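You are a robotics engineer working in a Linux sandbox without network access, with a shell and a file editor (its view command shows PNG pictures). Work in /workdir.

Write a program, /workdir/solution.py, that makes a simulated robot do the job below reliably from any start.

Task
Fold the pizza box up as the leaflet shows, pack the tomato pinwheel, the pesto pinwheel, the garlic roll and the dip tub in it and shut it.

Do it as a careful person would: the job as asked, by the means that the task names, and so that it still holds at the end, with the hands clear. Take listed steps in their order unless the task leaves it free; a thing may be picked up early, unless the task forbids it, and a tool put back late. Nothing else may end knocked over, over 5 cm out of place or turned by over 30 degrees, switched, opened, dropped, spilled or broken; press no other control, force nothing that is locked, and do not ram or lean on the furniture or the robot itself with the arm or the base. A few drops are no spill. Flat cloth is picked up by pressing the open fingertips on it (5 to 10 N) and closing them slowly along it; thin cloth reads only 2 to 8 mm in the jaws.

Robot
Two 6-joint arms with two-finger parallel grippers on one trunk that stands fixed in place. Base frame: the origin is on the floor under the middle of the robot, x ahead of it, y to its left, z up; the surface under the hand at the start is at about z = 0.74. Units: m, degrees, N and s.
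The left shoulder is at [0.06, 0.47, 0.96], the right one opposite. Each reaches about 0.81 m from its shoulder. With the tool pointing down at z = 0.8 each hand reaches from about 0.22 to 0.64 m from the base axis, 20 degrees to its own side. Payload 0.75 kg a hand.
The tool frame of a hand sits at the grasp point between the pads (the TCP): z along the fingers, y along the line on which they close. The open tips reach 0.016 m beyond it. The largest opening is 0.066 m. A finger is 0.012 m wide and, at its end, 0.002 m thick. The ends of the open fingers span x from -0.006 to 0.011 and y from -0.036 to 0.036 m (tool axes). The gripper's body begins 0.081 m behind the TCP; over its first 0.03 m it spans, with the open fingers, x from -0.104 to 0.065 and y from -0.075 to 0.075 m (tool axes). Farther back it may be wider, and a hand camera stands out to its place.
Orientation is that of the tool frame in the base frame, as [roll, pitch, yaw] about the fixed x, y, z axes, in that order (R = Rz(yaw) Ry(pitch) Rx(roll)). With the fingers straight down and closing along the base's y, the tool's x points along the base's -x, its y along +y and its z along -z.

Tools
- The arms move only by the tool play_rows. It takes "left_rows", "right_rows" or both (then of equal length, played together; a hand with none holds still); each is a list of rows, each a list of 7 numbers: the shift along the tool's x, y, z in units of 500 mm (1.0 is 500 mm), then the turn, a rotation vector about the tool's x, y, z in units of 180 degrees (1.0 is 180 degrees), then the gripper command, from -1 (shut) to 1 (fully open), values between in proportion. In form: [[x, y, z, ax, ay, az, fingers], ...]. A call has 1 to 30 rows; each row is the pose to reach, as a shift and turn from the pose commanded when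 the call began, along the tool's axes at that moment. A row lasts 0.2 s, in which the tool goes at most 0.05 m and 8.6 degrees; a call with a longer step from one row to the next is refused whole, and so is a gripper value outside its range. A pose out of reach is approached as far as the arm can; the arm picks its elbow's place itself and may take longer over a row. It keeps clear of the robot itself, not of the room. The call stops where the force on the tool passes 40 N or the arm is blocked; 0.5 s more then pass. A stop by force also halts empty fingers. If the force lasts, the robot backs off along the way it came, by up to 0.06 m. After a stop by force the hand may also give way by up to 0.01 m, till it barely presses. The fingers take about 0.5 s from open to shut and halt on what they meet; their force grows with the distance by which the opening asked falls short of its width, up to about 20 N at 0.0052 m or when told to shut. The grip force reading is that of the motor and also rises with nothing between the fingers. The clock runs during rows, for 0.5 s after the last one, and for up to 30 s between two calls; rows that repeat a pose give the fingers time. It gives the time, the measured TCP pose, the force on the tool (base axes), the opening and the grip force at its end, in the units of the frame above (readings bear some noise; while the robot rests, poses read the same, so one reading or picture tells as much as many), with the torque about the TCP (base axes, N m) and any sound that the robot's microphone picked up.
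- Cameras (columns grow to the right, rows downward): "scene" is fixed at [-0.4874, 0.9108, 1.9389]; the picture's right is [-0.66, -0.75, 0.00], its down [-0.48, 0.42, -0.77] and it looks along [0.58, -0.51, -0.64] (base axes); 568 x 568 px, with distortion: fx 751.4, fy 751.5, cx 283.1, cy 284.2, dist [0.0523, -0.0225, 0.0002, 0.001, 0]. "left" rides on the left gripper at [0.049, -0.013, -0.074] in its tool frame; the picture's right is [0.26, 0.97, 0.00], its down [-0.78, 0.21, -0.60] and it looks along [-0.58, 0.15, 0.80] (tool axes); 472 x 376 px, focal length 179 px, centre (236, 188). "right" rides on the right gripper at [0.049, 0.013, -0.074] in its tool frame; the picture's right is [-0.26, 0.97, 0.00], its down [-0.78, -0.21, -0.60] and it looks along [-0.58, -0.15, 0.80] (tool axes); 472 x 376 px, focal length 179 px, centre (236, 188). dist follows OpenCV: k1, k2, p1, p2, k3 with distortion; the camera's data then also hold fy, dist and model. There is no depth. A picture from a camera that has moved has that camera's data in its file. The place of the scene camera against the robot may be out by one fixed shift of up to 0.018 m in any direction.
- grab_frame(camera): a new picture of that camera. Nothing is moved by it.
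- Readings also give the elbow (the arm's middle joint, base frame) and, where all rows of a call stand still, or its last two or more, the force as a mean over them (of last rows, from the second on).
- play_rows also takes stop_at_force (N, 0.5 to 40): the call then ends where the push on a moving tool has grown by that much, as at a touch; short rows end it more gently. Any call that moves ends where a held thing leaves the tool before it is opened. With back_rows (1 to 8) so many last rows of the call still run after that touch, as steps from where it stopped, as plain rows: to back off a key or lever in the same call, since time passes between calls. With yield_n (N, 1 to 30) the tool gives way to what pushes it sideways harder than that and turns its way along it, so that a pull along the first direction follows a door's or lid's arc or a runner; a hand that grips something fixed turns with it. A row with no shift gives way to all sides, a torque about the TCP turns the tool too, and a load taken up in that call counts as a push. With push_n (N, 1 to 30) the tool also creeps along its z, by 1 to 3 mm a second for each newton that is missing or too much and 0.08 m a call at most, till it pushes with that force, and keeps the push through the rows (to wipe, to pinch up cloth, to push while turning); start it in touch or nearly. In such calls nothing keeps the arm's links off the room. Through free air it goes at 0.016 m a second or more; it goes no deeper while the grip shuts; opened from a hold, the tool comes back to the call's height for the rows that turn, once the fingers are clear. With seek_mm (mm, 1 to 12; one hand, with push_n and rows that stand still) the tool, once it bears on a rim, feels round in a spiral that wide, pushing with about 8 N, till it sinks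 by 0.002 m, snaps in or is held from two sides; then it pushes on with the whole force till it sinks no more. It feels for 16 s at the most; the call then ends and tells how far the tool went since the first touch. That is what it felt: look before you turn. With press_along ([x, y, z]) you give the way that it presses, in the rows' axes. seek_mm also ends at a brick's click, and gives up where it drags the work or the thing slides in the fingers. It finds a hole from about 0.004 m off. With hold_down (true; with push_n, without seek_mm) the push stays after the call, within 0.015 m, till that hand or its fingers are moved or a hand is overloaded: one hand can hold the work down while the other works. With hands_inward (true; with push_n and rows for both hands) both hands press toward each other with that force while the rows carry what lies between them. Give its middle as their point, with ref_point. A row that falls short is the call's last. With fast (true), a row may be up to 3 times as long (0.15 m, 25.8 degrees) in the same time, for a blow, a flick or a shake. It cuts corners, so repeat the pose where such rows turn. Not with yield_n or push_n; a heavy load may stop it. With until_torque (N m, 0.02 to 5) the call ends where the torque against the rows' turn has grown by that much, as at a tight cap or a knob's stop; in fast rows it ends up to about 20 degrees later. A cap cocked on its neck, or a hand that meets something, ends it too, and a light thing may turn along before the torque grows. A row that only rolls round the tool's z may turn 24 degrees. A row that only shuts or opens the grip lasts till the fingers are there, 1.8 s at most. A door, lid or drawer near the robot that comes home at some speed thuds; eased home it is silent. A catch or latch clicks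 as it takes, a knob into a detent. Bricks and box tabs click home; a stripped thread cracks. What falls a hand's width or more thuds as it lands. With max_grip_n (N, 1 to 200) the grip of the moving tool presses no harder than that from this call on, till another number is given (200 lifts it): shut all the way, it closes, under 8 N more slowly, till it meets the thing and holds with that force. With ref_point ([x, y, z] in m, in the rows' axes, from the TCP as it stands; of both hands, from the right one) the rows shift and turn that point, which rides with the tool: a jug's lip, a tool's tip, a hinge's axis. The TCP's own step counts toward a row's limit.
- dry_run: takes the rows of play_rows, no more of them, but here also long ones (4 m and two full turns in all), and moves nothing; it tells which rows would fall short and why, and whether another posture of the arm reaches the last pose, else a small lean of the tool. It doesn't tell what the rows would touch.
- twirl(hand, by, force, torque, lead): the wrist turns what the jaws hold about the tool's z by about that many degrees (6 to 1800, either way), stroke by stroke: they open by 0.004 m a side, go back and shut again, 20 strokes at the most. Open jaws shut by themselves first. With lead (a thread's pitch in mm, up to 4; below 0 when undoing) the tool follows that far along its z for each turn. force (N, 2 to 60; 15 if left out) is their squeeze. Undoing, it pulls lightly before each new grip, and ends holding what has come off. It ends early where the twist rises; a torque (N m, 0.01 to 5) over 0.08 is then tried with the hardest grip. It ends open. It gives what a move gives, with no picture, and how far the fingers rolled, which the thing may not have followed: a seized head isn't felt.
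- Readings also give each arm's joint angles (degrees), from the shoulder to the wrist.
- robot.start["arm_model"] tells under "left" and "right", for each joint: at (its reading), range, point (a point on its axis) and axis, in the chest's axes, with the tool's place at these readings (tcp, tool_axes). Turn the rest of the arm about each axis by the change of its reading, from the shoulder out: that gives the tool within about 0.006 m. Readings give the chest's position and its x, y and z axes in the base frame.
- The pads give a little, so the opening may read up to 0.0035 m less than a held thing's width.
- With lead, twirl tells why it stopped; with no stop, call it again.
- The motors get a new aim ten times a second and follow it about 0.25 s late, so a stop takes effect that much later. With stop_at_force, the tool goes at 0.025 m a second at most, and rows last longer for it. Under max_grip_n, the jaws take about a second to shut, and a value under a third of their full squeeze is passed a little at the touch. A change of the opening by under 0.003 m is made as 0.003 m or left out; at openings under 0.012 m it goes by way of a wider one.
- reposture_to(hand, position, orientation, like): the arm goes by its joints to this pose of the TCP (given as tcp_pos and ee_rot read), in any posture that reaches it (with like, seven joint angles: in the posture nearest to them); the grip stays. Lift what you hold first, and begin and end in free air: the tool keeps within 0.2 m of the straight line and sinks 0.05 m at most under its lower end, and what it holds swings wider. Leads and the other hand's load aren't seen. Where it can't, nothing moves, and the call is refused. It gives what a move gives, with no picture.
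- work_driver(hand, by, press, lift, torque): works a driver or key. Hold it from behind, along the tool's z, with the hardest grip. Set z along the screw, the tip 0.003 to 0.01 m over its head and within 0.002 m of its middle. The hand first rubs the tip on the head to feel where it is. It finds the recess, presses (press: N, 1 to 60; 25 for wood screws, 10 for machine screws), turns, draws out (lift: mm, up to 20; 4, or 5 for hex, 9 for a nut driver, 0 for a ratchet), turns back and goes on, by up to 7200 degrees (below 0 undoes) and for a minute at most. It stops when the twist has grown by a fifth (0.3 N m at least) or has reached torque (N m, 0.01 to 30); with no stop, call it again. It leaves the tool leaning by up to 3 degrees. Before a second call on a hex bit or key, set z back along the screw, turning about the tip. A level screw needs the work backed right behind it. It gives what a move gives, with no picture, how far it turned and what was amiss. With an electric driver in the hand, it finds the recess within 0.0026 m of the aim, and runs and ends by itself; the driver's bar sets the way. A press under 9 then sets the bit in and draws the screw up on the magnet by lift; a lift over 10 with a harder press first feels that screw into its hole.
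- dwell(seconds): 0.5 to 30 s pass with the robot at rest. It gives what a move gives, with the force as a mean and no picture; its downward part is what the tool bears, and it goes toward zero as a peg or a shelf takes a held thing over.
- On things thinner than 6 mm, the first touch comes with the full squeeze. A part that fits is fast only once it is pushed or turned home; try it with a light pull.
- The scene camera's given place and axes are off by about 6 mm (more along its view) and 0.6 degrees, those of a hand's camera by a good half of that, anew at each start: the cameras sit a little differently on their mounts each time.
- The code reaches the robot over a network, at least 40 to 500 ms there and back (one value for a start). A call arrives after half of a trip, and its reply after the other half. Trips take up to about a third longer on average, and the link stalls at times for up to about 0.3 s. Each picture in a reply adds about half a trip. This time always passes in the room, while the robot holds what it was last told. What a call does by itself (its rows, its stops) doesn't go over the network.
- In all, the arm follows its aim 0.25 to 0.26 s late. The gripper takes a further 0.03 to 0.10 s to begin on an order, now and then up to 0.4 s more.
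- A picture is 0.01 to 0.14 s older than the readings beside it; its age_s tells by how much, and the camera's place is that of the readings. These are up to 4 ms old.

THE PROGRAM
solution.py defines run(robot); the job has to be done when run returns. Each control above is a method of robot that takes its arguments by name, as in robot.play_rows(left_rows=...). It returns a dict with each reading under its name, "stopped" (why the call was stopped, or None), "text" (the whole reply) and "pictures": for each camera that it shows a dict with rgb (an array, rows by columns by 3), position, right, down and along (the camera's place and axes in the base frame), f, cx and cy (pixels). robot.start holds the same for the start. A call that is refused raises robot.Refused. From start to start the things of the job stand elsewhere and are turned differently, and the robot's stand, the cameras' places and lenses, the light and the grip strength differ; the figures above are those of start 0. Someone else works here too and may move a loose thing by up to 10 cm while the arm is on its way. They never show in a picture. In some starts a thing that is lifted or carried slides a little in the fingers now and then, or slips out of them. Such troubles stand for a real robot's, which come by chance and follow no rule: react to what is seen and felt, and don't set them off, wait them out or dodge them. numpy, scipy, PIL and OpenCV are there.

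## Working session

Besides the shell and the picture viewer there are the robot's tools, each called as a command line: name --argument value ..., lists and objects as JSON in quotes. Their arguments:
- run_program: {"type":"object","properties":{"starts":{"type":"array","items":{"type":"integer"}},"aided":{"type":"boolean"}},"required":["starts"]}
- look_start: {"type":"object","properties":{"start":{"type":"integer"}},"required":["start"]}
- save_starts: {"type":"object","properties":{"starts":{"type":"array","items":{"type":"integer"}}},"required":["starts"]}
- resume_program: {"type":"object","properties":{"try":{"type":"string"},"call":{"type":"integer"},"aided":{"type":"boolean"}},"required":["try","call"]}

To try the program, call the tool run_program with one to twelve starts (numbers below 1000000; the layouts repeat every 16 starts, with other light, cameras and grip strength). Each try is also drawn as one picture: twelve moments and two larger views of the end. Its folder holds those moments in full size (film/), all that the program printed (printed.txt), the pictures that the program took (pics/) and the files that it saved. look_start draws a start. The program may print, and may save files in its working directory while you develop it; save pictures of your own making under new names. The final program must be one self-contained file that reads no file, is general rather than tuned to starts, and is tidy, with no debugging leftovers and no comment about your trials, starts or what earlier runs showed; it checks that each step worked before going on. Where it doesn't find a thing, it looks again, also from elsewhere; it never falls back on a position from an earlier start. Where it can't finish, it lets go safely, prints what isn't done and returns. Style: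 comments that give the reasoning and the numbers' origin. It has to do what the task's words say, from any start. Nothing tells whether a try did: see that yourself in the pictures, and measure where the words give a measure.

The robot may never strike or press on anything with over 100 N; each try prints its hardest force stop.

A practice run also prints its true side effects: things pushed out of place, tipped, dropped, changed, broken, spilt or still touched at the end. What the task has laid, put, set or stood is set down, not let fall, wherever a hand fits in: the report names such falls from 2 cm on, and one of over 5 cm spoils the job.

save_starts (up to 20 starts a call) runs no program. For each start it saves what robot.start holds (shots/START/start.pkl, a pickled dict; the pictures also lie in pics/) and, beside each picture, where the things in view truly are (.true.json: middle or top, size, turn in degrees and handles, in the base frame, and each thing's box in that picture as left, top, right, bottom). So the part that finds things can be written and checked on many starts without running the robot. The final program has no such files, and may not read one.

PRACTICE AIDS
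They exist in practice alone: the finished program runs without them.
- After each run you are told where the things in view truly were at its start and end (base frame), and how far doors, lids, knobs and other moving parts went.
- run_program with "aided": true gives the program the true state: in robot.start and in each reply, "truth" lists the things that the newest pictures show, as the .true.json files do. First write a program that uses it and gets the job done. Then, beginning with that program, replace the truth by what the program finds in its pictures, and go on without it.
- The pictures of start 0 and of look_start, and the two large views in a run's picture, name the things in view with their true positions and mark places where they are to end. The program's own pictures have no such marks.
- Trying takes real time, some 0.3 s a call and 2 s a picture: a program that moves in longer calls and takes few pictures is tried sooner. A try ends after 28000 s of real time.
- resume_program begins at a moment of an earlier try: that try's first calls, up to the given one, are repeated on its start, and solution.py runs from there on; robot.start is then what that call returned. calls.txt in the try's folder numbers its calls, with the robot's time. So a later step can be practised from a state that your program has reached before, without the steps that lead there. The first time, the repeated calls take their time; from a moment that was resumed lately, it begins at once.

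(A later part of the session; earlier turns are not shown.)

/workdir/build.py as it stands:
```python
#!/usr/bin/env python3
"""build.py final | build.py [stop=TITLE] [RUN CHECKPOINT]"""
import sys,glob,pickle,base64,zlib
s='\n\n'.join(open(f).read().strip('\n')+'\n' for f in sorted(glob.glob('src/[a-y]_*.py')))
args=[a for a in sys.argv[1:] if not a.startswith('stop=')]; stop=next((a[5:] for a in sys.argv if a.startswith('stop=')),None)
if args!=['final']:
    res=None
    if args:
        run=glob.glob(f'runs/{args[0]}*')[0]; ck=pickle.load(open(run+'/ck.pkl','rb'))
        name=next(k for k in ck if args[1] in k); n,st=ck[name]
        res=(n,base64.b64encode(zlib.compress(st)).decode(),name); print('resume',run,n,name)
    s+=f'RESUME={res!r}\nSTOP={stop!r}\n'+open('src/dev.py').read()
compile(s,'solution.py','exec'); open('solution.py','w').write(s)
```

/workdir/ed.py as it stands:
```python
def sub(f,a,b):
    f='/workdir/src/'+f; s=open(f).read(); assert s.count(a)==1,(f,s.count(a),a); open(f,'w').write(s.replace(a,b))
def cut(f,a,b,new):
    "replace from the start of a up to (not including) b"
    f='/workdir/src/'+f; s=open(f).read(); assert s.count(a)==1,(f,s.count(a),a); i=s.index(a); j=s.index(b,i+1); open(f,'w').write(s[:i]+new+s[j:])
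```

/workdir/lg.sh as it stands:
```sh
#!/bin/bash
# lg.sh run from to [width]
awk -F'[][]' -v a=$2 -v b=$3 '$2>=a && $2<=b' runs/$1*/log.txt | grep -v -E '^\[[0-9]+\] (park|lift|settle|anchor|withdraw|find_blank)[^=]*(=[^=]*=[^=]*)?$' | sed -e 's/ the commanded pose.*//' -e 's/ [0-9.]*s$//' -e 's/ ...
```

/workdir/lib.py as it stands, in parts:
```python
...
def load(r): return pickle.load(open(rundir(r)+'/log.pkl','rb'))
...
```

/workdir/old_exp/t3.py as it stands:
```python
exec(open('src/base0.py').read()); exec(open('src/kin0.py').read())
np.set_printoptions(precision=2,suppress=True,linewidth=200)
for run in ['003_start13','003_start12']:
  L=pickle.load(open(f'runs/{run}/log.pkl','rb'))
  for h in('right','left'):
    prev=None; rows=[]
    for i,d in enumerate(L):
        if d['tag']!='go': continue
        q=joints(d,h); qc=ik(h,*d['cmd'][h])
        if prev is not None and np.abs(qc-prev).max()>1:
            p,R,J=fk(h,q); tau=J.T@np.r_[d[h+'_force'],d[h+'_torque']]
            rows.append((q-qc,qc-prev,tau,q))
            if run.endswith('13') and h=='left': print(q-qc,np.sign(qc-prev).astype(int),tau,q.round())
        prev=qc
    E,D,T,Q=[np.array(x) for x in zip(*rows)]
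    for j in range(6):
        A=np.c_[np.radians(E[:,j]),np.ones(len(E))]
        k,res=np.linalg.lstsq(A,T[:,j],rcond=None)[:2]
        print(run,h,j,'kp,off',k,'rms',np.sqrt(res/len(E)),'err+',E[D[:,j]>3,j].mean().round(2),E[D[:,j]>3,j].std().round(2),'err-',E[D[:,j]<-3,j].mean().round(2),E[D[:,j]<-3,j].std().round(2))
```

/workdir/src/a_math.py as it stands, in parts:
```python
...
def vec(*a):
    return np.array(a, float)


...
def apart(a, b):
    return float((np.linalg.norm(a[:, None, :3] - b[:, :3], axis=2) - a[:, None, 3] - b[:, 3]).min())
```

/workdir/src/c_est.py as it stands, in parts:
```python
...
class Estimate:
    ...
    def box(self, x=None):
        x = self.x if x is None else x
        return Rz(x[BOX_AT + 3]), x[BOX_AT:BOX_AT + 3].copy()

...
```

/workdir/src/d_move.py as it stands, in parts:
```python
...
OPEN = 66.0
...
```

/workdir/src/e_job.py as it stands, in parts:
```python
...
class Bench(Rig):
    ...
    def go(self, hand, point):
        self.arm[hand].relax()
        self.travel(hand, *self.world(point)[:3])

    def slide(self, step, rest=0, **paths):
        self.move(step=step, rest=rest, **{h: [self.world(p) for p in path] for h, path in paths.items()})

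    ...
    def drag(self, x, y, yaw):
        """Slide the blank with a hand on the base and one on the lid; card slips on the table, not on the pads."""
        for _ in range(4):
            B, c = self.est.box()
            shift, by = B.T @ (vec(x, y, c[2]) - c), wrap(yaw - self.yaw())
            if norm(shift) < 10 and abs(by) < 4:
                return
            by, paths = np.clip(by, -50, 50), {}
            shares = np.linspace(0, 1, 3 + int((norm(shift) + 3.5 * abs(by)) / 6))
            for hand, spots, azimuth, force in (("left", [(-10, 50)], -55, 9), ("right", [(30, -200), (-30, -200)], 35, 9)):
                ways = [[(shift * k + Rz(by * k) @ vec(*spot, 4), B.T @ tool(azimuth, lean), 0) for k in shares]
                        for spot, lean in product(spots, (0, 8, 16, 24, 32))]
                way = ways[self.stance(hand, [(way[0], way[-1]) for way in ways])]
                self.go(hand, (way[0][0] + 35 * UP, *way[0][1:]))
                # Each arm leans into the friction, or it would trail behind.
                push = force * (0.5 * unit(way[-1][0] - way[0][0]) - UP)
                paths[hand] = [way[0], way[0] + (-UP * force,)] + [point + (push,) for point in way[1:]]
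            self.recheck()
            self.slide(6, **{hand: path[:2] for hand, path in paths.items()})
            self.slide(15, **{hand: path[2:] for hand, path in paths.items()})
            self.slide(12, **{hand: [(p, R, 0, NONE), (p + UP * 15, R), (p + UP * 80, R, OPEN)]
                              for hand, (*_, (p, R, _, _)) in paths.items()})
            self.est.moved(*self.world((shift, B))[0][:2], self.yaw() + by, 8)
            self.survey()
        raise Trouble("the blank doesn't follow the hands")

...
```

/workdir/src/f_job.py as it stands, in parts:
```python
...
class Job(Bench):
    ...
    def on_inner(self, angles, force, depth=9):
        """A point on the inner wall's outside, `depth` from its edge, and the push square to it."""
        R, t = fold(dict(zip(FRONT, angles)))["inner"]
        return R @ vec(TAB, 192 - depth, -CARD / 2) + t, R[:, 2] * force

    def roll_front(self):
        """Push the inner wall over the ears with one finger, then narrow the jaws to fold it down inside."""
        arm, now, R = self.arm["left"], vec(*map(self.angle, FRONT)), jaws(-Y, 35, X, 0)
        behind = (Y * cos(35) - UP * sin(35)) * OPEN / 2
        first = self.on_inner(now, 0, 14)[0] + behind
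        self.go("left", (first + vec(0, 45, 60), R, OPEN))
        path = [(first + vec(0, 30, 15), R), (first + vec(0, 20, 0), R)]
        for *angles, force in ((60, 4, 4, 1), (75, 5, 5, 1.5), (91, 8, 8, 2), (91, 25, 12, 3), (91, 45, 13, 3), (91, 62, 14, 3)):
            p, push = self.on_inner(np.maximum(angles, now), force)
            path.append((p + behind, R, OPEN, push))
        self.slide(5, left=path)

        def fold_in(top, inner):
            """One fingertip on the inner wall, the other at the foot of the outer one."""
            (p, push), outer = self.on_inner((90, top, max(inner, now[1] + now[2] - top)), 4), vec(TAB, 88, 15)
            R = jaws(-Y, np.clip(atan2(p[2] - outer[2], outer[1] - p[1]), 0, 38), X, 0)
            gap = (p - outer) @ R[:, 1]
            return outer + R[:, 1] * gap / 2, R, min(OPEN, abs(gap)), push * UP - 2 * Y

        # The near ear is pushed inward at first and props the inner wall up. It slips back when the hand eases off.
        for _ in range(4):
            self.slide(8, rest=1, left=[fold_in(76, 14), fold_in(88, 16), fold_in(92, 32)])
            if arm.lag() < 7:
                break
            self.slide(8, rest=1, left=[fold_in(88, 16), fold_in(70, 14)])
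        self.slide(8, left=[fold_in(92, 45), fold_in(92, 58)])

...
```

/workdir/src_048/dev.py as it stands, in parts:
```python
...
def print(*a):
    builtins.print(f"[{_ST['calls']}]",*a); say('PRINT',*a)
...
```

View /workdir/runs/056_start33/film.png

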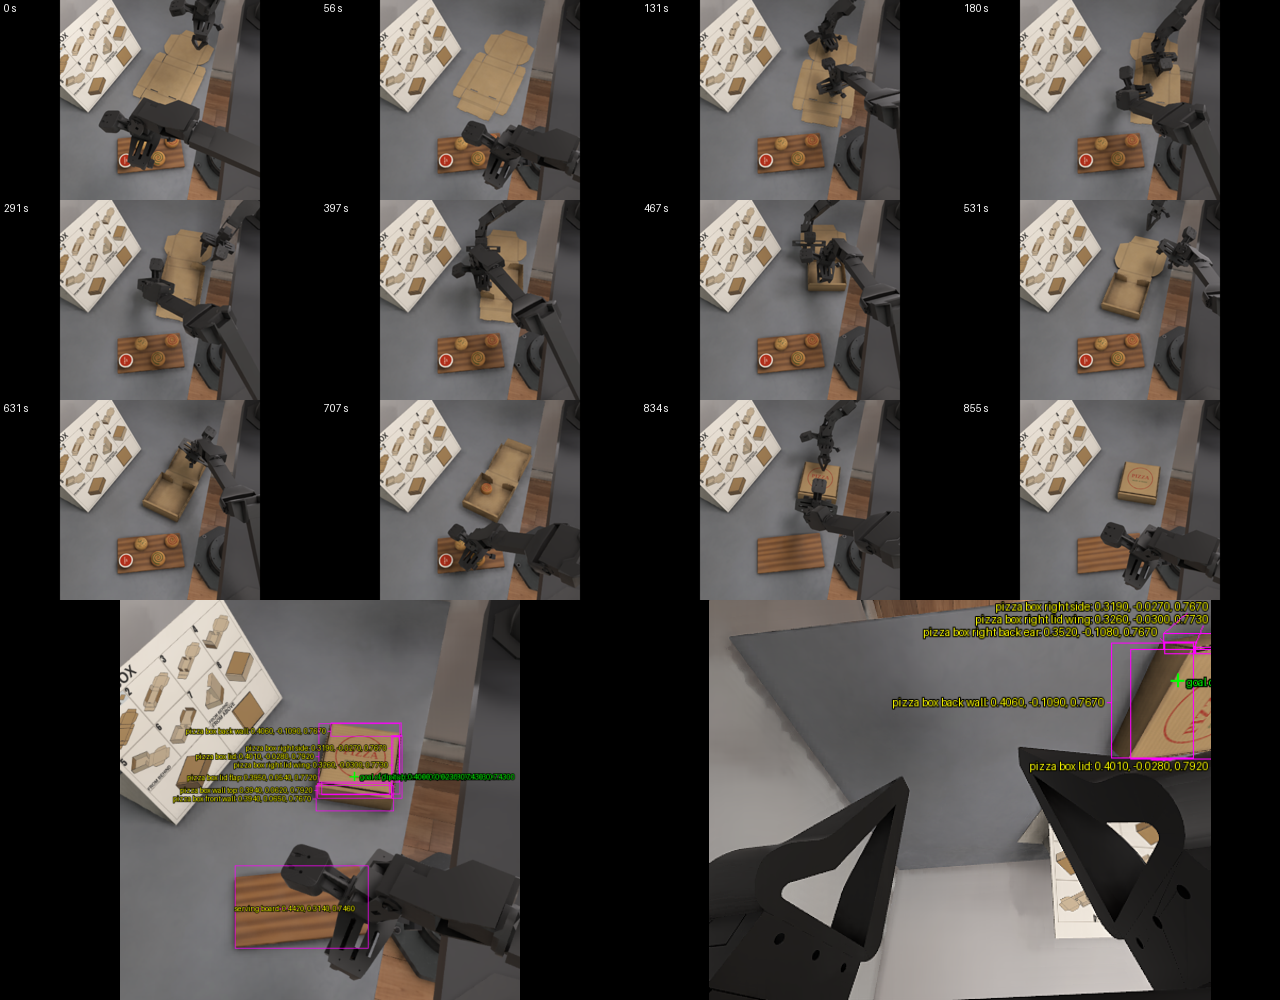

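```bash
cd /workdir && cat > t6.py <<'E'
import sys,pickle,glob,re
for d in sorted(sum((glob.glob(f'runs/{a}*') for a in sys.argv[2:]),[])):
    L=pickle.load(open(d+'/log.pkl','rb')); calls=[int(m[1]) for l in open(d+'/log.txt') if (m:=re.match(r'\[(\d+)\] ('+sys.argv[1]+')',l))]
    print(d)
    for e in L:
        if e['call'] in calls[:12]:
            T={t['name'].replace('pizza box ',''):t.get('now') for t in e.get('truth',[])}
            print('  ',e['call'],' '.join(f"{k}={T.get(n,float('nan')):.1f}" for k,n in (('front','front wall'),('top','wall top'),('inner','inner wall'),('near','right side'),('nfe','right front ear'),('far','left side'),('ffe','left front ear'))),f"w={e['left_grip_width']*1000:.1f}")
E
python3 t6.py 'raise_front|roll_front' 055 056 | grep -v nan | cut -c1-110
```

```text
runs/055_start17
   186 front=0.5 top=-0.0 inner=-0.0 near=76.4 nfe=82.5 far=88.8 ffe=77.7 w=66.1
   193 front=83.4 top=7.7 inner=6.8 near=75.5 nfe=87.6 far=87.5 ffe=89.0 w=66.1
   194 front=86.9 top=7.4 inner=6.5 near=75.5 nfe=88.7 far=87.6 ffe=89.3 w=66.1
   206 front=75.6 top=3.0 inner=2.4 near=74.9 nfe=85.0 far=89.8 ffe=88.7 w=65.7
   207 front=90.6 top=60.4 inner=13.5 near=80.4 nfe=107.0 far=89.8 ffe=90.1 w=66.1
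   208 front=89.8 top=87.2 inner=34.0 near=88.9 nfe=91.9 far=89.7 ffe=89.6 w=46.4
   211 front=88.5 top=97.2 inner=51.8 near=90.0 nfe=89.5 far=90.0 ffe=89.5 w=29.6
runs/055_start19
   190 front=0.4 top=-0.0 inner=-0.0 near=78.0 nfe=81.7 far=88.6 ffe=79.3 w=66.0
   197 front=82.6 top=7.9 inner=6.9 near=76.6 nfe=87.5 far=87.9 ffe=88.9 w=66.0
   198 front=86.0 top=7.6 inner=6.7 near=76.6 nfe=88.5 far=88.0 ffe=89.2 w=66.0
   210 front=72.4 top=3.1 inner=2.5 near=75.9 nfe=84.2 far=89.3 ffe=88.4 w=65.8
   211 front=90.6 top=61.1 inner=13.7 near=81.5 nfe=104.9 far=89.3 ffe=90.2 w=66.0
   212 front=90.5 top=90.2 inner=27.4 near=91.6 nfe=97.0 far=89.5 ffe=90.0 w=45.1
   215 front=90.5 top=97.4 inner=45.6 near=90.2 nfe=91.3 far=90.0 ffe=90.0 w=31.3
runs/055_start32
   178 front=0.5 top=-0.1 inner=-0.0 near=75.3 nfe=78.8 far=88.7 ffe=77.7 w=66.0
   185 front=85.6 top=7.6 inner=6.6 near=73.1 nfe=88.1 far=87.6 ffe=89.2 w=66.0
   186 front=89.4 top=7.1 inner=6.2 near=73.1 nfe=89.8 far=87.7 ffe=89.6 w=66.0
   198 front=72.2 top=2.8 inner=2.3 near=71.9 nfe=83.0 far=89.8 ffe=88.6 w=65.6
   199 front=90.6 top=62.1 inner=13.2 near=79.3 nfe=111.6 far=89.9 ffe=90.2 w=65.6
   200 front=90.1 top=84.7 inner=41.0 near=88.7 nfe=92.4 far=89.9 ffe=89.7 w=46.6
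   203 front=90.3 top=97.1 inner=47.6 near=90.0 nfe=89.8 far=90.0 ffe=89.8 w=31.6
runs/055_start34
   166 front=0.4 top=-0.0 inner=-0.0 near=76.6 nfe=82.7 far=88.8 ffe=80.8 w=65.8
   173 front=82.2 top=8.0 inner=7.1 near=75.7 nfe=87.3 far=88.0 ffe=88.9 w=65.8
   174 front=86.2 top=7.7 inner=6.8 near=75.7 nfe=88.5 far=88.0 ffe=89.3 w=65.8
   175 front=41.1 top=1.4 inner=1.4 near=75.7 nfe=82.8 far=88.3 ffe=84.5 w=65.8
   185 front=40.6 top=1.4 inner=1.4 near=75.7 nfe=82.7 far=89.6 ffe=85.9 w=65.8
   186 front=71.4 top=3.1 inner=2.6 near=75.4 nfe=83.8 far=89.6 ffe=88.4 w=65.8
   187 front=90.5 top=57.5 inner=13.6 near=79.6 nfe=105.7 far=89.7 ffe=90.1 w=66.1
   188 front=89.6 top=79.6 inner=30.0 near=91.6 nfe=104.4 far=89.7 ffe=89.6 w=46.4
   189 front=85.3 top=77.0 inner=20.5 near=86.7 nfe=90.0 far=89.6 ffe=89.3 w=65.8
   190 front=90.5 top=94.0 inner=25.6 near=89.9 nfe=93.3 far=89.7 ffe=90.0 w=45.5
   191 front=90.3 top=97.6 inner=47.3 near=90.3 nfe=91.5 far=90.0 ffe=89.8 w=30.4
runs/055_start36
   177 front=0.9 top=-0.0 inner=-0.0 near=76.8 nfe=82.3 far=88.9 ffe=79.5 w=66.0
   184 front=84.4 top=7.6 inner=6.7 near=75.7 nfe=87.9 far=87.4 ffe=89.0 w=66.0
   185 front=88.2 top=7.2 inner=6.3 near=75.7 nfe=89.1 far=87.5 ffe=89.4 w=66.0
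   197 front=73.1 top=2.8 inner=2.3 near=75.2 nfe=84.3 far=89.7 ffe=88.6 w=65.7
   198 front=90.6 top=61.5 inner=13.5 near=80.9 nfe=107.0 far=89.7 ffe=90.1 w=66.0
   199 front=90.6 top=76.3 inner=38.1 near=91.6 nfe=102.7 far=89.7 ffe=93.1 w=45.5
   202 front=83.4 top=74.0 inner=28.6 near=86.4 nfe=88.8 far=89.8 ffe=89.2 w=65.7
   203 front=89.3 top=90.0 inner=33.7 near=89.1 nfe=91.9 far=90.0 ffe=89.6 w=46.2
   204 front=88.4 top=95.7 inner=50.4 near=89.9 nfe=89.5 far=90.1 ffe=89.5 w=31.4
runs/055_start37
   177 front=0.4 top=-0.0 inner=-0.0 near=79.0 nfe=79.8 far=88.4 ffe=81.1 w=65.9
   184 front=84.3 top=7.5 inner=6.5 near=76.7 nfe=88.0 far=87.9 ffe=89.1 w=65.9
   185 front=87.9 top=7.4 inner=6.5 near=76.7 nfe=89.0 far=88.0 ffe=89.4 w=65.9
   186 front=42.0 top=1.4 inner=1.4 near=76.7 nfe=79.9 far=88.2 ffe=84.6 w=65.9
   196 front=41.5 top=1.4 inner=1.4 near=76.7 nfe=79.8 far=89.4 ffe=85.8 w=65.9
   197 front=74.6 top=3.1 inner=2.6 near=75.4 nfe=84.8 far=89.8 ffe=88.7 w=65.7
   198 front=90.6 top=59.6 inner=13.7 near=81.4 nfe=103.8 far=89.8 ffe=90.2 w=65.9
   199 front=90.5 top=98.0 inner=23.1 near=91.0 nfe=92.4 far=90.0 ffe=90.0 w=44.6
   200 front=90.5 top=98.1 inner=50.5 near=90.9 nfe=90.4 far=90.0 ffe=90.0 w=29.8
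runs/056_start33
   188 front=0.4 top=-0.0 inner=-0.0 near=75.7 nfe=82.6 far=89.0 ffe=79.3 w=66.0
   195 front=83.9 top=7.6 inner=6.6 near=74.8 nfe=87.7 far=88.2 ffe=89.1 w=66.0
   196 front=87.9 top=7.4 inner=6.4 near=74.8 nfe=88.9 far=88.2 ffe=89.4 w=66.0
   208 front=75.4 top=3.0 inner=2.5 near=74.3 nfe=84.8 far=90.4 ffe=88.9 w=65.7
   209 front=90.6 top=62.2 inner=13.3 near=80.3 nfe=109.4 far=90.5 ffe=90.1 w=65.7
   210 front=89.5 top=80.3 inner=43.6 near=88.2 nfe=92.4 far=90.4 ffe=89.6 w=46.5
   213 front=88.0 top=88.4 inner=58.8 near=89.1 nfe=89.5 far=90.4 ffe=89.5 w=31.9
runs/056_start35
   189 front=0.3 top=-0.0 inner=-0.0 near=77.1 nfe=83.3 far=89.3 ffe=81.7 w=65.8
   196 front=83.9 top=7.7 inner=6.4 near=76.3 nfe=87.8 far=88.2 ffe=89.1 w=66.0
   197 front=87.1 top=7.4 inner=6.4 near=76.3 nfe=88.8 far=88.2 ffe=89.4 w=66.0
   209 front=74.8 top=3.0 inner=2.5 near=75.9 nfe=85.0 far=88.5 ffe=88.3 w=65.8
   210 front=90.6 top=60.6 inner=13.7 near=81.2 nfe=105.1 far=88.5 ffe=90.2 w=66.0
   211 front=90.6 top=82.4 inner=36.4 near=91.6 nfe=99.2 far=88.9 ffe=92.5 w=45.3
   214 front=90.1 top=96.3 inner=46.2 near=90.2 nfe=91.7 far=89.9 ffe=89.7 w=32.4
runs/056_start38
   178 front=0.4 top=-0.0 inner=-0.0 near=79.9 nfe=83.2 far=89.4 ffe=82.5 w=65.9
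   185 front=84.1 top=7.1 inner=6.0 near=78.9 nfe=88.1 far=87.9 ffe=89.1 w=65.9
   186 front=87.2 top=7.1 inner=6.0 near=78.9 nfe=88.9 far=87.9 ffe=89.4 w=65.9
   198 front=75.0 top=2.8 inner=2.4 near=78.3 nfe=85.7 far=89.5 ffe=88.6 w=65.9
   199 front=90.6 top=32.6 inner=45.9 near=79.2 nfe=95.3 far=89.5 ffe=90.6 w=65.9
   200 front=90.5 top=24.4 inner=93.4 near=82.2 nfe=92.1 far=89.5 ffe=91.9 w=45.4
   203 front=89.0 top=32.7 inner=108.0 near=84.6 nfe=89.5 far=89.6 ffe=89.6 w=32.6
   240 front=51.4 top=33.7 inner=70.8 near=79.5 nfe=83.1 far=89.9 ffe=87.2 w=65.9
   241 front=78.6 top=34.2 inner=71.8 near=83.8 nfe=113.6 far=90.1 ffe=89.0 w=65.9
   242 front=86.3 top=34.2 inner=74.7 near=92.1 nfe=125.4 far=90.2 ffe=89.4 w=65.9
runs/056_start39
   218 front=0.7 top=-0.0 inner=-0.0 near=77.3 nfe=84.0 far=89.5 ffe=81.4 w=66.0
   225 front=83.8 top=7.7 inner=6.7 near=76.7 nfe=87.8 far=87.4 ffe=89.0 w=66.0
   226 front=87.4 top=7.2 inner=6.3 near=76.7 nfe=88.9 far=87.5 ffe=89.3 w=66.0
   238 front=75.3 top=2.8 inner=2.2 near=76.4 nfe=85.3 far=88.8 ffe=88.5 w=65.8
   239 front=90.6 top=62.3 inner=13.8 near=82.0 nfe=104.9 far=88.8 ffe=90.2 w=66.0
   240 front=90.2 top=90.9 inner=29.4 near=89.4 nfe=92.8 far=89.3 ffe=89.8 w=46.8
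   243 front=88.5 top=96.6 inner=53.7 near=90.0 nfe=89.7 far=90.0 ffe=89.9 w=32.0
```

```bash
cd /workdir && python3 - <<'E'
from ed import *
cut('f_job.py','''        first = self.on_inner(now, 0, 14)[0] + behind''','''        def fold_in(top, inner):''','''        first = self.on_inner(now, 0, 20)[0] + behind
        self.go("left", (first + vec(0, 45, 60), R, OPEN))
        path = [(first + vec(0, 30, 15), R), (first + vec(0, 20, 0), R)]
        # The top's two creases are alike and only 7 mm apart. The first has to yield first, against the near ear
        # as well, so push near them: there its lever is a third longer than the second one's.
        for *angles, force, depth in ((60, 4, 4, 1, 22), (75, 5, 5, 2, 26), (91, 8, 8, 3, 30), (91, 25, 11, 5, 30),
                                      (91, 45, 11, 5.5, 30), (91, 62, 11, 5.5, 28), (91, 76, 12, 5, 22)):
            p, push = self.on_inner(np.maximum(angles, now), force, depth)
            path.append((p + behind, R, OPEN, push))
        self.slide(5, left=path)

''')
E
python3 build.py 'stop=locking' 056_start38 raising
```

```text
resume runs/056_start38 191 raising the front wall
```

resume_program --try "056_start38" --call 191 --aided true

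```text
start 38: the program ran to its end; ended at 515 s after 25 calls; force stops 0; side effects: none; picture: runs/057_start38/film.png
truly, at the start (base frame, m): pizza box middle [0.475, -0.066, 0.741], turned -164.0 degrees; tomato pinwheel middle [0.419, 0.239, 0.764], turned -63.0 degrees; pizza box inside top [0.476, -0.068, 0.743], turned -164.0 degrees; pesto pinwheel middle [0.482, 0.299, 0.764], turned 67.0 degrees; garlic roll middle [0.539, 0.232, 0.767], turned -93.0 degrees; dip tub middle [0.6, 0.293, 0.767], turned -93.0 degrees; pizza box right front ear middle [0.341, 0.012, 0.741], turned to -0.0 degrees (shut 90.0, open 0.0); pizza box right side middle [0.373, -0.096, 0.741], turned to 0.0 degrees (shut 90.0, open 0.0); pizza box front wall middle [0.444, 0.041, 0.741], turned to -0.0 degrees (shut 90.0, open 0.0); pizza box wall top middle [0.436, 0.069, 0.741], turned to -0.0 degrees (shut 90.0, open 0.0); pizza box inner wall middle [0.428, 0.095, 0.741], turned to 0.0 degrees (shut 90.0, open 0.0); serving board middle [0.508, 0.266, 0.746], turned -93.0 degrees; pizza box right back ear middle [0.404, -0.203, 0.741], turned to 0.0 degrees (shut 90.0, open 0.0); pizza box left front ear middle [0.546, 0.072, 0.741], turned to -0.0 degrees (shut 90.0, open 0.0); pizza box back wall middle [0.506, -0.173, 0.741], turned to -0.0 degrees (shut 90.0, open 0.0); pizza box left side middle [0.578, -0.036, 0.741], turned to 0.0 degrees (shut 90.0, open 0.0)
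truly, at the end (base frame, m): pizza box middle [0.422, -0.031, 0.742], turned 180.0 degrees; tomato pinwheel middle [0.419, 0.239, 0.764], turned -63.0 degrees; pizza box inside top [0.422, -0.033, 0.743], turned 180.0 degrees; pesto pinwheel middle [0.482, 0.299, 0.764], turned 67.0 degrees; garlic roll middle [0.539, 0.232, 0.767], turned -93.0 degrees; dip tub middle [0.6, 0.293, 0.767], turned -93.0 degrees; pizza box right side middle [0.34, -0.031, 0.767], turned to 89.2 degrees (shut 90.0, open 0.0); pizza box wall top middle [0.423, 0.052, 0.791], turned to 90.7 degrees (shut 90.0, open 0.0); pizza box inner wall middle [0.423, 0.048, 0.767], turned to 88.5 degrees (shut 90.0, open 0.0); pizza box front wall middle [0.423, 0.056, 0.767], turned to 89.4 degrees (shut 90.0, open 0.0); pizza box right back ear middle [0.368, -0.112, 0.767], turned to 93.8 degrees (shut 90.0, open 0.0); pizza box left side middle [0.504, -0.032, 0.767], turned to 90.0 degrees (shut 90.0, open 0.0); pizza box left back ear middle [0.475, -0.113, 0.766], turned to 93.7 degrees (shut 90.0, open 0.0); pizza box back wall middle [0.422, -0.143, 0.742], turned to -0.0 degrees (shut 90.0, open 0.0); pizza box right lid wing middle [0.324, -0.252, 0.742], turned to 0.6 degrees (shut 90.0, open 0.0); pizza box lid middle [0.421, -0.249, 0.741], turned to 0.0 degrees (shut 90.0, open 0.0)
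truly, parts that move: pizza box right front ear turns from 90 (shut) to 0 (open) degrees: -0 at the start, -18 to 155.9 on the way, 89.6 at the end; pizza box right side turns from 90 (shut) to 0 (open) degrees: 0 at the start, -1.8 to 142.8 on the way, 89.2 at the end; pizza box front wall turns from 90 (shut) to 0 (open) degrees: -0 at the start, -0 to 91.3 on the way, 89.4 at the end; pizza box wall top turns from 90 (shut) to 0 (open) degrees: -0 at the start, -0 to 96.3 on the way, 90.7 at the end; pizza box inner wall turns from 90 (shut) to 0 (open) degrees: 0 at the start, 0 to 109.8 on the way, 88.5 at the end; pizza box right back ear turns from 90 (shut) to 0 (open) degrees: 0 at the start, -17.9 to 172 on the way, 93.8 at the end; pizza box left front ear turns from 90 (shut) to 0 (open) degrees: -0 at the start, -9.8 to 152.3 on the way, 89.6 at the end; pizza box back wall turns from 90 (shut) to 0 (open) degrees: -0 at the start, -0.6 to 3.7 on the way, -0 at the end
```

```bash
cd /workdir && ./lg.sh 057_start38 190 270 150; ./lg.sh 056_start39 50 112 170
```

```text
[192] carry<lock_front r8 w=1.9 F=12 pizza=[385,-87,742,15] far=90 fbe=94 ffe=86 nbe=94 front=42 near=79 
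[193] upright<lock_front r3 w=1.9 F=7  
[196]    survey est [384.3 -85.5  15.4] err [-0.7  1.5  0.4] fbe=90/94 near=74/79 nbe=91/94
[197] roll_front<lock_front l5 w=65.9 F=9  
[198] roll_front<lock_front l30 w=65.9 F=8 ffe=89 inner=3 front=78 top=3 nfe=86 
[199] roll_front<lock_front l14 w=65.9 F=14 ffe=110 inner=36 front=91 top=54 near=83 nfe=98 
[200] roll_front<lock_front l9 w=45.1 F=13 ffe=92 inner=46 top=76 near=88 nfe=94 
[201] roll_front<lock_front l4 w=30.7 F=9 inner=49 top=96 !! stopped in row 4 (left hand): the held thing left the tool;
[204] seat_tabs<lock_front l10 w=18.9 F=18 inner=79 front=89 top=85 nfe=90 
[205] seat_tabs<lock_front l8 w=10.9 F=16 inner=110 top=69 
[206] seat_tabs<lock_front l7 w=8.3 F=20 inner=100 top=80 !! None ['heard: click, click'] click, click
[207] seat_tabs<lock_front l13 w=30.4 F=4  
[210]    survey est [385.2 -85.7  15.4] err [-1.8  2.3  0.4] top=85/80 inner=94/99 ffe=84/90 fbe=90/94 near=74/89 nfe=78/90
[211] lock_front l13 w=0.0 F=15  
[212] lock_front l14 w=0.0 F=21 inner=89 top=91 
[214] carry<lock_front r8 w=1.9 F=10 pizza=[422,-32,743,0] 
[215] let_go<lock_front r10 w=25.9 F=5  
[216] == done locking the front wall t 515.2 front=89 top=91 inner=88 far=90 ffe=90 fbe=94 near=89 nfe=90 nbe=94
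[50]    survey est [431.2 -10.9 -39.2] err [ 1.2 -2.9 -0.2] 
[51] drag<far_side l9 w=0.0 F=16 r9 w=0.0 F=21  
[52] drag<far_side l30 w=0.0 F=12 r30 w=0.0 F=16 pizza=[400,-17,741,-19] 
[53] drag<far_side l13 w=0.0 F=11 r13 w=0.0 F=19 pizza=[392,-17,741,-10] 
[54] drag<far_side l10 w=66.0 F=5 r10 w=66.0 F=5  
[57]    survey est [393.  -20.2  -9.8] err [ 1.  -3.2  0.2] 
[58] drag<far_side l3 w=0.0 F=10  
[59] drag<far_side r2 w=0.0 F=4  
[62]    survey est [393.1 -20.   -9.8] err [ 1.1 -3.   0.2] 
[63] drag<far_side l9 w=0.0 F=17 r9 w=0.0 F=19  
[64] drag<far_side l19 w=0.0 F=11 r19 w=0.0 F=18 pizza=[384,-20,741,-2] 
[65] drag<far_side l10 w=66.0 F=4 r10 w=66.0 F=5  
[68]    survey est [385.6 -23.4  -1.5] err [ 1.6 -2.4  0.5] 
[69] drag<far_side l5 w=0.0 F=12  
[70] drag<far_side r2 w=0.0 F=3  
[73]    survey est [385.6 -23.3  -1.5] err [ 1.6 -2.3  0.5] 
[74] drag<far_side l9 w=0.0 F=18 r9 w=0.0 F=17  
[75] drag<far_side l13 w=0.0 F=13 r13 w=0.0 F=10 pizza=[372,-27,741,1] 
[76] drag<far_side l10 w=66.0 F=4 r10 w=66.0 F=6  
[79]    survey est [373.5 -30.3   1.2] err [ 1.5 -3.3  0.2] 
[80] drag<far_side l3 w=0.0 F=11  
[81] drag<far_side r2 w=0.0 F=4  
[84]    survey est [373.6 -30.1   1.2] err [ 1.6 -3.1  0.2] 
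[85] drag<far_side l9 w=0.0 F=16 r9 w=0.0 F=15  
[86] drag<far_side l9 w=0.0 F=13 r9 w=0.0 F=15 pizza=[366,-23,741,4] 
[87] drag<far_side l10 w=65.6 F=5 r10 w=66.0 F=5  
[90]    survey est [367.7 -25.5   4. ] err [ 1.7 -2.5  0. ] 
[90] PRINT the far side: the blank doesn't follow the hands
[97]    survey est [367.5 -24.9   3.9] err [ 1.5 -1.9 -0.1] 
[98] drag<far_side l23 w=0.0 F=11  
[99] drag<far_side r17 w=0.0 F=8  
[102]    survey est [367.5 -24.7   3.9] err [ 1.5 -1.7 -0.1] 
[103] drag<far_side l9 w=0.0 F=18 r9 w=0.0 F=16  
[104] drag<far_side l7 w=0.0 F=10 r7 w=0.0 F=12 pizza=[355,-31,742,5] 
[105] drag<far_side l10 w=65.6 F=4 r10 w=65.6 F=6  
[108]    survey est [357.1 -33.3   5.5] err [ 2.1 -2.3  0.5] 
[109] far_side l11 w=65.6 F=8  
[110] far_side r10 w=0.0 F=3  
[111] far_side r11 w=0.0 F=8 pizza=[352,-31,765,6] 
[112] get_under<far_side l11 w=65.6 F=13 pizza=[353,-31,761,5] near=-6 
```

```bash
cd /workdir && cat t3.py; OMP_NUM_THREADS=1 python3 t3.py 056_start39 50 87 | cut -c1-220; for d in runs/055* runs/056*; do echo $d $(grep -c 'drag<.* r10 w=6' $d/log.txt); done
```

```text
from lib import *
r=sys.argv[1]; a,b=int(sys.argv[2]),int(sys.argv[3])
L=load(r); T={}
for e in L:
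    for t in e.get('truth',[]) or []:
        n=t['name'].replace('pizza box ',''); T[SHORT.get(n,n)]=t
    if not(a<=e['call']<=b) or e['fn']=='grab_frame': continue
    est=Estimate(); est.x=e['x'].copy()
    s=''
    bx=T.get('pizza box')
    for h in HANDS:
        arm=Arm(h,e,est); p,R=arm.pose(); g=arm.pose(e['arm'][h][0])[0]
        if p[2]>950: continue
        if bx:
            B=Rz(wrap(bx['yaw']+180)); c=np.array(bx['centre'])*1000; c[2]=740
        else: B,c=est.box()
        s+=f" {h[0]}: box{B.T@(p-c)} lag{B.T@(g-p)} F{B.T@arm.force} w{arm.width:.0f}"
    print(e['call'],s, (np.array(bx['centre'])*1000), round(wrap(bx['yaw']+180),1) if bx else '')
runs/055_start17 3
runs/055_start19 3
runs/055_start32 2
runs/055_start34 1
runs/055_start36 2
runs/055_start37 2
runs/056_start33 3
runs/056_start35 3
runs/056_start38 2
runs/056_start39 5Traceback (most recent call last):
  File "/workdir/t3.py", line 17, in <module>
    s+=f" {h[0]}: box{B.T@(p-c)} lag{B.T@(g-p)} F{B.T@arm.force} w{arm.width:.0f}"
                                                      ^^^^^^^^^
AttributeError: 'Arm' object has no attribute 'force'
```

```bash
cd /workdir && sed -i "s/F{B.T@arm.force}/F{B.T@np.array(e[h+'_force'])}/" t3.py; OMP_NUM_THREADS=1 python3 t3.py 056_start39 50 87 | cut -c1-220; echo; ./lg.sh 056_start35 45 85 150 | grep -v 'w=0.0 F=[0-9]*  $'
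```

```text
51  l: box[-9.2 49.1  3.8] lag[1.5 0.3 0. ] F[-3.6  1.9 15.2] w0 r: box[  30.  -201.1    3.7] lag[1.5 0.3 0.2] F[-0.1  4.4 20.4] w0 [430.  -9. 741.] -39.0
52  l: box[-46.8  31.8   3.6] lag[-25.1 -21.6   0.2] F[11.  -4.6  3.7] w0 r: box[  54.1 -204.4    3.7] lag[23.2 10.1  0.2] F[-8.9 -6.5 11.7] w0 [400. -17. 741.] -19.0
53  l: box[-67.   25.    3.4] lag[ 5.4 -2.3  0.5] F[ 9.1 -6.3  2.9] w0 r: box[  55.1 -205.3    3.6] lag[-1.3  2.7  0.3] F[-11.5  -7.4  13.3] w0 [392. -17. 741.] -10.0
54  l: box[-62.4  21.6  85.3] lag[ 0.8  1.2 -1.4] F[-1.8  1.3 -4.3] w66 r: box[  55.1 -204.3   83.8] lag[-1.3  1.7  0. ] F[-1.1 -0.9 -4.6] w66 [392. -17. 742.] -10.0
58  l: box[-8.8 47.  38.4] lag[ 0.2 -0.   0.4] F[-7.8  5.7  1.4] w0 r: box[  55.8 -203.4   85.6] lag[-2.   0.9 -1.8] F[ 1.1  0.6 -4.6] w66 [392. -17. 742.] -10.0
59  l: box[-8.4 46.9 37.8] lag[-0.3  0.1  1. ] F[-7.1  6.2  2.6] w0 r: box[  33.8 -204.    40.1] lag[-1.4  1.2 -1.3] F[2.1 2.2 2.9] w0 [392. -17. 742.] -10.0
63  l: box[-9.3 49.3  3.8] lag[ 0.7 -2.1  0.1] F[ 5.3 -5.5 15.3] w0 r: box[  31.8 -204.     3.6] lag[0.5 1.3 0.3] F[ 3.2  2.8 18.1] w0 [392. -17. 741.] -10.0
64  l: box[-55.5  37.2   3.5] lag[ 5.5 -2.6  0.4] F[ 8.2 -6.7  2.8] w0 r: box[  35.4 -204.7    3.5] lag[-2.7  0.   0.4] F[-11.8  -6.2  12.7] w0 [384. -20. 741.] -2.0
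65  l: box[-51.4  34.4  84.8] lag[ 1.4  1.2 -0.9] F[-0.6  0.9 -4.2] w66 r: box[  33.2 -205.2   83.3] lag[-0.5  1.5  0.6] F[-1.  -0.8 -5.1] w66 [384. -21. 742.] -2.0
69  l: box[-9.9 48.4 37.9] lag[ 1.1 -0.8  1. ] F[-7.   9.8  0.6] w0 r: box[  34.3 -204.1   85.3] lag[-1.5  0.3 -1.4] F[ 1.  -0.1 -4.4] w66 [384. -21. 742.] -2.0
70  l: box[-9.2 47.9 38.3] lag[ 0.4 -0.3  0.6] F[-6.4  9.2  0.7] w0 r: box[  33.5 -201.8   38.8] lag[-0.1 -0.2  0.1] F[1.4 0.4 2.4] w0 [384. -21. 742.] -2.0
74  l: box[-8.6 49.3  2.9] lag[-0.2 -1.6  1. ] F[ 5.1 -6.7 16.4] w0 r: box[  32.  -202.9    3.6] lag[1.5 0.9 0.3] F[ 4.   3.2 16.7] w0 [384. -21. 741.] -2.0
75  l: box[-41.   45.1   2.6] lag[ 5.  -1.3  1.3] F[ 8.7 -8.9  2.4] w0 r: box[  29.4 -204.     3.7] lag[4.7 4.6 0.3] F[6.5 6.3 4.1] w0 [372. -27. 741.] 1.0
76  l: box[-37.7  42.3  85.5] lag[ 1.6  1.5 -1.6] F[-2.   0.2 -4. ] w66 r: box[  34.7 -199.8   82.9] lag[-0.5  0.4  1.1] F[-0.  -0.6 -5.7] w66 [372. -27. 742.] 1.0
80  l: box[-8.9 47.9 38.1] lag[ 0.2 -1.2  0.8] F[-5.9  9.1  1.6] w0 r: box[  35.8 -199.4   84.8] lag[-1.8 -0.  -0.9] F[ 0.4  0.7 -3.8] w66 [372. -27. 742.] 1.0
81  l: box[-8.4 47.3 38. ] lag[-0.3 -0.7  0.9] F[-5.9  8.3  2.4] w0 r: box[  31.4 -204.9   39.8] lag[ 0.8  1.7 -0.9] F[1.5 2.2 3. ] w0 [372. -27. 742.] 1.0
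85  l: box[-9.  49.3  3. ] lag[ 0.4 -2.5  0.9] F[ 0.9 -1.9 15.9] w0 r: box[  31.2 -205.2    3.6] lag[1.  2.1 0.3] F[ 1.   0.1 14.7] w0 [372. -27. 741.] 1.0
86  l: box[-33.1  43.5   2.8] lag[ 5.1 -2.1  1.1] F[ 8.9 -8.6  2.9] w0 r: box[  30.9 -203.8    3.7] lag[-1.6 -1.4  0.2] F[-7.9 -7.5 11. ] w0 [366. -23. 741.] 4.0
87  l: box[-30.5  40.   85.1] lag[ 2.5  1.4 -1.2] F[-0.6  0.7 -4.6] w66 r: box[  28.1 -203.6   82.9] lag[ 1.2 -1.7  1. ] F[-1.  -1.  -4.7] w66 [366. -23. 741.] 4.0

[45]    found est [410.8   0.5 -29.2] err [-1.2  2.5 -0.2]  [ 0.5  0.   0.3 -0.3  0.5  0.3 -0.   0.  -3.8  5.7  6.4  0.1  0.1  0.2 -0.6 -0.2 -0.   2.5
[45] == done finding the blank t 109.5 
[50]    survey est [411.2   0.1 -29.2] err [-0.8  2.1 -0.2] 
[52] drag<far_side l30 w=0.0 F=11 r30 w=0.0 F=16 pizza=[378,-22,741,-5] 
[53] drag<far_side l4 w=0.0 F=12 r4 w=0.0 F=15 pizza=[374,-25,741,-2] 
[54] drag<far_side l10 w=66.0 F=4 r10 w=66.0 F=5  
[57]    survey est [373.7 -23.8  -1.3] err [-0.3  1.2  0.7] 
[62]    survey est [373.9 -23.8  -1.3] err [-0.1  1.2  0.7] 
[64] drag<far_side l11 w=0.0 F=11 r11 w=0.0 F=15 pizza=[364,-30,741,5] 
[65] drag<far_side l10 w=65.5 F=6 r10 w=65.8 F=6  
[68]    survey est [363.7 -29.2   5.6] err [0.7 0.8 0.6] 
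[73]    survey est [363.7 -29.2   5.6] err [0.7 0.8 0.6] 
[75] drag<far_side l5 w=0.0 F=11 r5 w=0.0 F=10 pizza=[352,-32,741,6] 
[76] drag<far_side l10 w=65.5 F=4 r10 w=66.0 F=6  
[79]    survey est [351.9 -31.1   6.6] err [ 0.9  0.9 -0.4] 
[80] far_side l11 w=65.5 F=12  
[82] far_side r10 w=0.0 F=7 pizza=[350,-32,756,7] 
[83] get_under<far_side l11 w=65.5 F=13  
[84] far_side r7 w=0.0 F=9 pizza=[348,-34,750,7] 
```

```bash
cd /workdir && python3 - <<'E'
from ed import *
sub('e_job.py','''        for _ in range(4):
            B, c = self.est.box()
            shift''','''        for _ in range(7):
            B, c = self.est.box()
            shift''')
sub('e_job.py','''("left", [(-10, 50)], -55, 9)''','''("left", [(-10, 50)], -55, 14)''')
E
python3 build.py 'stop=far side' 056_start39 finding
```

```text
resume runs/056_start39 45 finding the blank
```

resume_program --try "056_start39" --call 45 --aided true

```text
start 39: the program ran to its end; ended at 217 s after 56 calls; force stops 0; side effects: none; picture: runs/058_start39/film.png
truly, at the start (base frame, m): pizza box middle [0.43, -0.008, 0.741], turned 141.0 degrees; tomato pinwheel middle [0.336, 0.286, 0.764], turned -58.0 degrees; pizza box inside top [0.429, -0.01, 0.743], turned 141.0 degrees; pesto pinwheel middle [0.394, 0.352, 0.764], turned 72.0 degrees; garlic roll middle [0.456, 0.29, 0.767], turned -88.0 degrees; dip tub middle [0.512, 0.356, 0.767], turned -88.0 degrees; pizza box right back ear middle [0.277, -0.027, 0.741], turned to 0.0 degrees (shut 90.0, open 0.0); pizza box right side middle [0.348, 0.059, 0.741], turned to 0.0 degrees (shut 90.0, open 0.0); pizza box back wall middle [0.359, -0.095, 0.741], turned to -0.0 degrees (shut 90.0, open 0.0); pizza box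 right lid wing middle [0.215, -0.119, 0.741], turned to 0.0 degrees (shut 90.0, open 0.0); serving board middle [0.423, 0.321, 0.746], turned -88.0 degrees; pizza box lid middle [0.292, -0.177, 0.741], turned to -0.0 degrees (shut 90.0, open 0.0); pizza box right front ear middle [0.419, 0.146, 0.741], turned to -0.0 degrees (shut 90.0, open 0.0); pizza box left back ear middle [0.442, -0.162, 0.741], turned to 0.0 degrees (shut 90.0, open 0.0); pizza box left side middle [0.513, -0.076, 0.741], turned to -0.0 degrees (shut 90.0, open 0.0); pizza box front wall middle [0.501, 0.078, 0.741], turned to -0.0 degrees (shut 90.0, open 0.0)
truly, at the end (base frame, m): pizza box middle [0.344, -0.027, 0.741], turned -169.0 degrees; tomato pinwheel middle [0.336, 0.286, 0.764], turned -58.0 degrees; pizza box inside top [0.345, -0.029, 0.743], turned -169.0 degrees; pesto pinwheel middle [0.394, 0.352, 0.764], turned 72.0 degrees; garlic roll middle [0.456, 0.29, 0.767], turned -88.0 degrees; dip tub middle [0.512, 0.356, 0.767], turned -88.0 degrees; pizza box back wall middle [0.365, -0.137, 0.742], turned to 0.0 degrees (shut 90.0, open 0.0); pizza box left side middle [0.429, -0.011, 0.766], turned to 79.2 degrees (shut 90.0, open 0.0); pizza box left front ear middle [0.411, 0.099, 0.766], turned to -4.1 degrees (shut 90.0, open 0.0); pizza box right back ear middle [0.26, -0.156, 0.742], turned to 1.3 degrees (shut 90.0, open 0.0); pizza box right side middle [0.24, -0.047, 0.742], turned to 0.2 degrees (shut 90.0, open 0.0); pizza box left back ear middle [0.452, -0.12, 0.766], turned to -4.1 degrees (shut 90.0, open 0.0); pizza box front wall middle [0.324, 0.083, 0.742], turned to 0.1 degrees (shut 90.0, open 0.0); pizza box wall top middle [0.319, 0.11, 0.742],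 turned to -0.0 degrees (shut 90.0, open 0.0); pizza box lid middle [0.385, -0.242, 0.742], turned to -0.0 degrees (shut 90.0, open 0.0); pizza box inner wall middle [0.314, 0.138, 0.742], turned to -0.0 degrees (shut 90.0, open 0.0)
truly, parts that move: pizza box right back ear turns from 90 (shut) to 0 (open) degrees: 0 at the start, 0 to 2.6 on the way, 1.3 at the end; pizza box right side turns from 90 (shut) to 0 (open) degrees: 0 at the start, -5.7 to 0.2 on the way, 0.2 at the end; pizza box back wall turns from 90 (shut) to 0 (open) degrees: -0 at the start, -0.8 to 2.6 on the way, 0 at the end; pizza box right lid wing turns from 90 (shut) to 0 (open) degrees: 0 at the start, 0 to 0.7 on the way, 0.7 at the end; pizza box lid turns from 90 (shut) to 0 (open) degrees: -0 at the start, -0.1 to 0.1 on the way, -0 at the end; pizza box right front ear turns from 90 (shut) to 0 (open) degrees: -0 at the start, -0 to -0 on the way, 0 at the end; pizza box left back ear turns from 90 (shut) to 0 (open) degrees: 0 at the start, -16.8 to 1.7 on the way, -4.1 at the end; pizza box left side turns from 90 (shut) to 0 (open) degrees: -0 at the start, -0 to 142.6 on the way, 79.2 at the end
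```

```bash
cd /workdir && OMP_NUM_THREADS=1 python3 t3.py 058_start39 50 87 | cut -c1-220
```

```text
51  l: box[-10.   48.7   3.8] lag[1.6 0.1 0.1] F[10.4 -1.  20.3] w0 r: box[  29.  -201.6    3.5] lag[1.9 0.2 0.4] F[ 1.2  5.5 20. ] w0 [431.  -9. 741.] -39.0
52  l: box[-37.1  35.7   3.5] lag[-24.7 -22.    0.4] F[11.8 -3.2  7.3] w0 r: box[  60.5 -202.8    3.5] lag[23.3  9.3  0.3] F[-9.8 -6.3 12.2] w0 [390. -16. 741.] -18.0
53  l: box[-52.1  33.4   3.2] lag[ 7.6 -3.6  0.7] F[11.2 -5.6  6.6] w0 r: box[  60.3 -203.4    3.7] lag[-1.4  2.2  0.1] F[-10.3  -5.9  12.6] w0 [376. -19. 741.] -7.0
54  l: box[-45.3  27.9  84.9] lag[ 0.8  1.9 -1. ] F[-1.   0.6 -4.1] w66 r: box[  58.8 -202.7   83.9] lag[ 0.1  1.5 -0. ] F[-1.5 -1.4 -6.3] w66 [376. -19. 742.] -7.0
58  l: box[-8.8 48.1 39.4] lag[ 0.1 -0.7 -0.5] F[-9.2  8.4  1. ] w0 r: box[  60.2 -201.6   85.7] lag[-1.2  0.4 -1.8] F[ 1.6  0.3 -4.6] w66 [376. -19. 742.] -7.0
59  l: box[-7.9 48.4 39. ] lag[-0.8 -1.  -0.1] F[-8.7  8.9  0.9] w0 r: box[  33.1 -203.2   39.1] lag[-0.6  0.7 -0.2] F[1.8 1.4 2.8] w0 [376. -19. 742.] -7.0
63  l: box[-6.9 49.9  2.9] lag[-0.7 -2.2  1. ] F[ 1.6 -1.7 18.1] w0 r: box[  32.6 -202.2    3.5] lag[0.9 0.2 0.4] F[ 3.   1.4 20.4] w0 [375. -19. 741.] -7.0
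64  l: box[-29.3  44.9   2.7] lag[ 8.3 -0.6  1.2] F[ 7.4 -7.1  6. ] w0 r: box[  34.5 -203.4    3.7] lag[-2.5  0.2  0.3] F[-10.9  -3.3  10.1] w0 [360. -26. 741.] 5.0
65  l: box[-22.4  43.4  85.1] lag[ 1.4  1.  -1.1] F[ 0.2 -0.6 -4.5] w66 r: box[  32.7 -203.2   83.1] lag[-0.8 -0.   0.8] F[-0.8 -0.2 -6.7] w66 [360. -26. 741.] 5.0
69  l: box[-8.5 49.  40.4] lag[ 0.5 -2.4 -1.5] F[ 2.3 -2.6  3.4] w0 r: box[  34.2 -203.    85.3] lag[-2.2 -0.1 -1.3] F[ 0.6  0.6 -5. ] w66 [360. -26. 741.] 5.0
70  l: box[-8.5 49.6 38.7] lag[ 0.5 -3.   0.2] F[-0.5  0.1  3.1] w0 r: box[  31.  -204.1   40.4] lag[ 0.   0.6 -1.5] F[1.9 1.3 2.9] w0 [360. -26. 741.] 5.0
74  l: box[-7.5 50.   2.8] lag[-0.3 -3.1  1.1] F[-1.2  1.9 19.8] w0 r: box[  29.5 -204.6    3.6] lag[1.6 1.4 0.3] F[-0.  -0.1 16.5] w0 [360. -26. 741.] 5.0
75  l: box[-24.5  47.2   2.7] lag[ 8.2 -1.5  1.2] F[ 9.1 -9.4  6.2] w0 r: box[  30.4 -203.9    3.6] lag[-2.5  0.4  0.3] F[-11.4  -4.5  12.1] w0 [357. -27. 741.] 7.0
76  l: box[-17.8  45.3  86.3] lag[ 1.7  1.5 -2.4] F[-1.2  1.1 -4.4] w66 r: box[  28.2 -203.4   82.7] lag[-0.2  0.9  1.2] F[-1.1  0.6 -5.4] w66 [357. -28. 742.] 7.0
80  l: box[122.   48.1  69.3] lag[-0.8 -0.9  2.1] F[-7.2  5.6  2.9] w66 r: box[  29.8 -202.9   85.1] lag[-1.7  0.5 -1.2] F[-0.3  0.3 -5. ] w66 [357. -28. 742.] 7.0
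81  l: box[123.1  47.6  70.2] lag[-2.  -0.5  1.3] F[-5.5  4.3  2.3] w66 r: box[-121.7  -33.    29.6] lag[-0.2  0.6  0.3] F[1.8 2.  3.2] w0 [357. -28. 742.] 7.0
82  l: box[126.5  47.2  70. ] lag[-2.4 -0.4  1.4] F[-5.3  2.8  2.2] w66 r: box[-120.   -32.6   -3.5] lag[ 1.1 -0.1  0.4] F[-4.7 -4.9  5.5] w0 [354. -28. 765.] 7.0
83  l: box[95.4 48.3 22.9] lag[-2.3 -1.3  0. ] F[ 9.6 -7.4 -5. ] w66 r: box[-120.8  -32.    -3.9] lag[ 0.8 -0.6  0.8] F[-4.1 -4.1  5.1] w0 [355. -28. 761.] 7.0
84  l: box[98.4 47.2 23.5] lag[-1.3 -0.7 -0.6] F[ 7.9 -5.4 -5.2] w66 r: box[-117.5  -33.9    5.8] lag[1.5 0.8 2. ] F[ 4.8  4.6 -5.8] w0 [351. -28. 747.] 7.0
85  l: box[98.2 48.2 23.7] lag[-1.  -0.8 -0.8] F[ 7.8 -5.9 -5.2] w66 r: box[-116.8  -31.9   45.4] lag[ 0.9 -0.2  2.5] F[-1.6 -1.1 -4.9] w0 [351. -29. 748.] 7.0
86  l: box[98.8 47.8 24. ] lag[-0.6 -0.5 -1.1] F[ 6.2 -5.8 -4.5] w66 r: box[-21.7 -57.7  34.2] lag[ 0.7  0.2 -0. ] F[-6.4 -6.2  2.3] w0 [350. -29. 748.] 7.0
87  l: box[99.1 45.2 24.2] lag[-0.2 -0.6 -1.2] F[ 5.4 -3.4 -6. ] w66 r: box[-21.3 -58.1   6.3] lag[-0.7  0.1 -2.1] F[ 2.2  3.5 20.6] w0 [350. -28. 745.] 8.0
```

```bash
cd /workdir && python3 - <<'E'
from ed import *
sub('e_job.py','''("left", [(-10, 50)], -55, 14)''','''("left", [(-10, 50)], -55, 13)''')
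sub('e_job.py','''"""Slide the blank with a hand on the base and one on the lid; card slips on the table, not on the pads."""''','''"""Slide the blank with a hand on the base and one on the lid. The fingertips slip too, so look and repeat."""''')
E
python3 build.py
```

```text
(no output)
```

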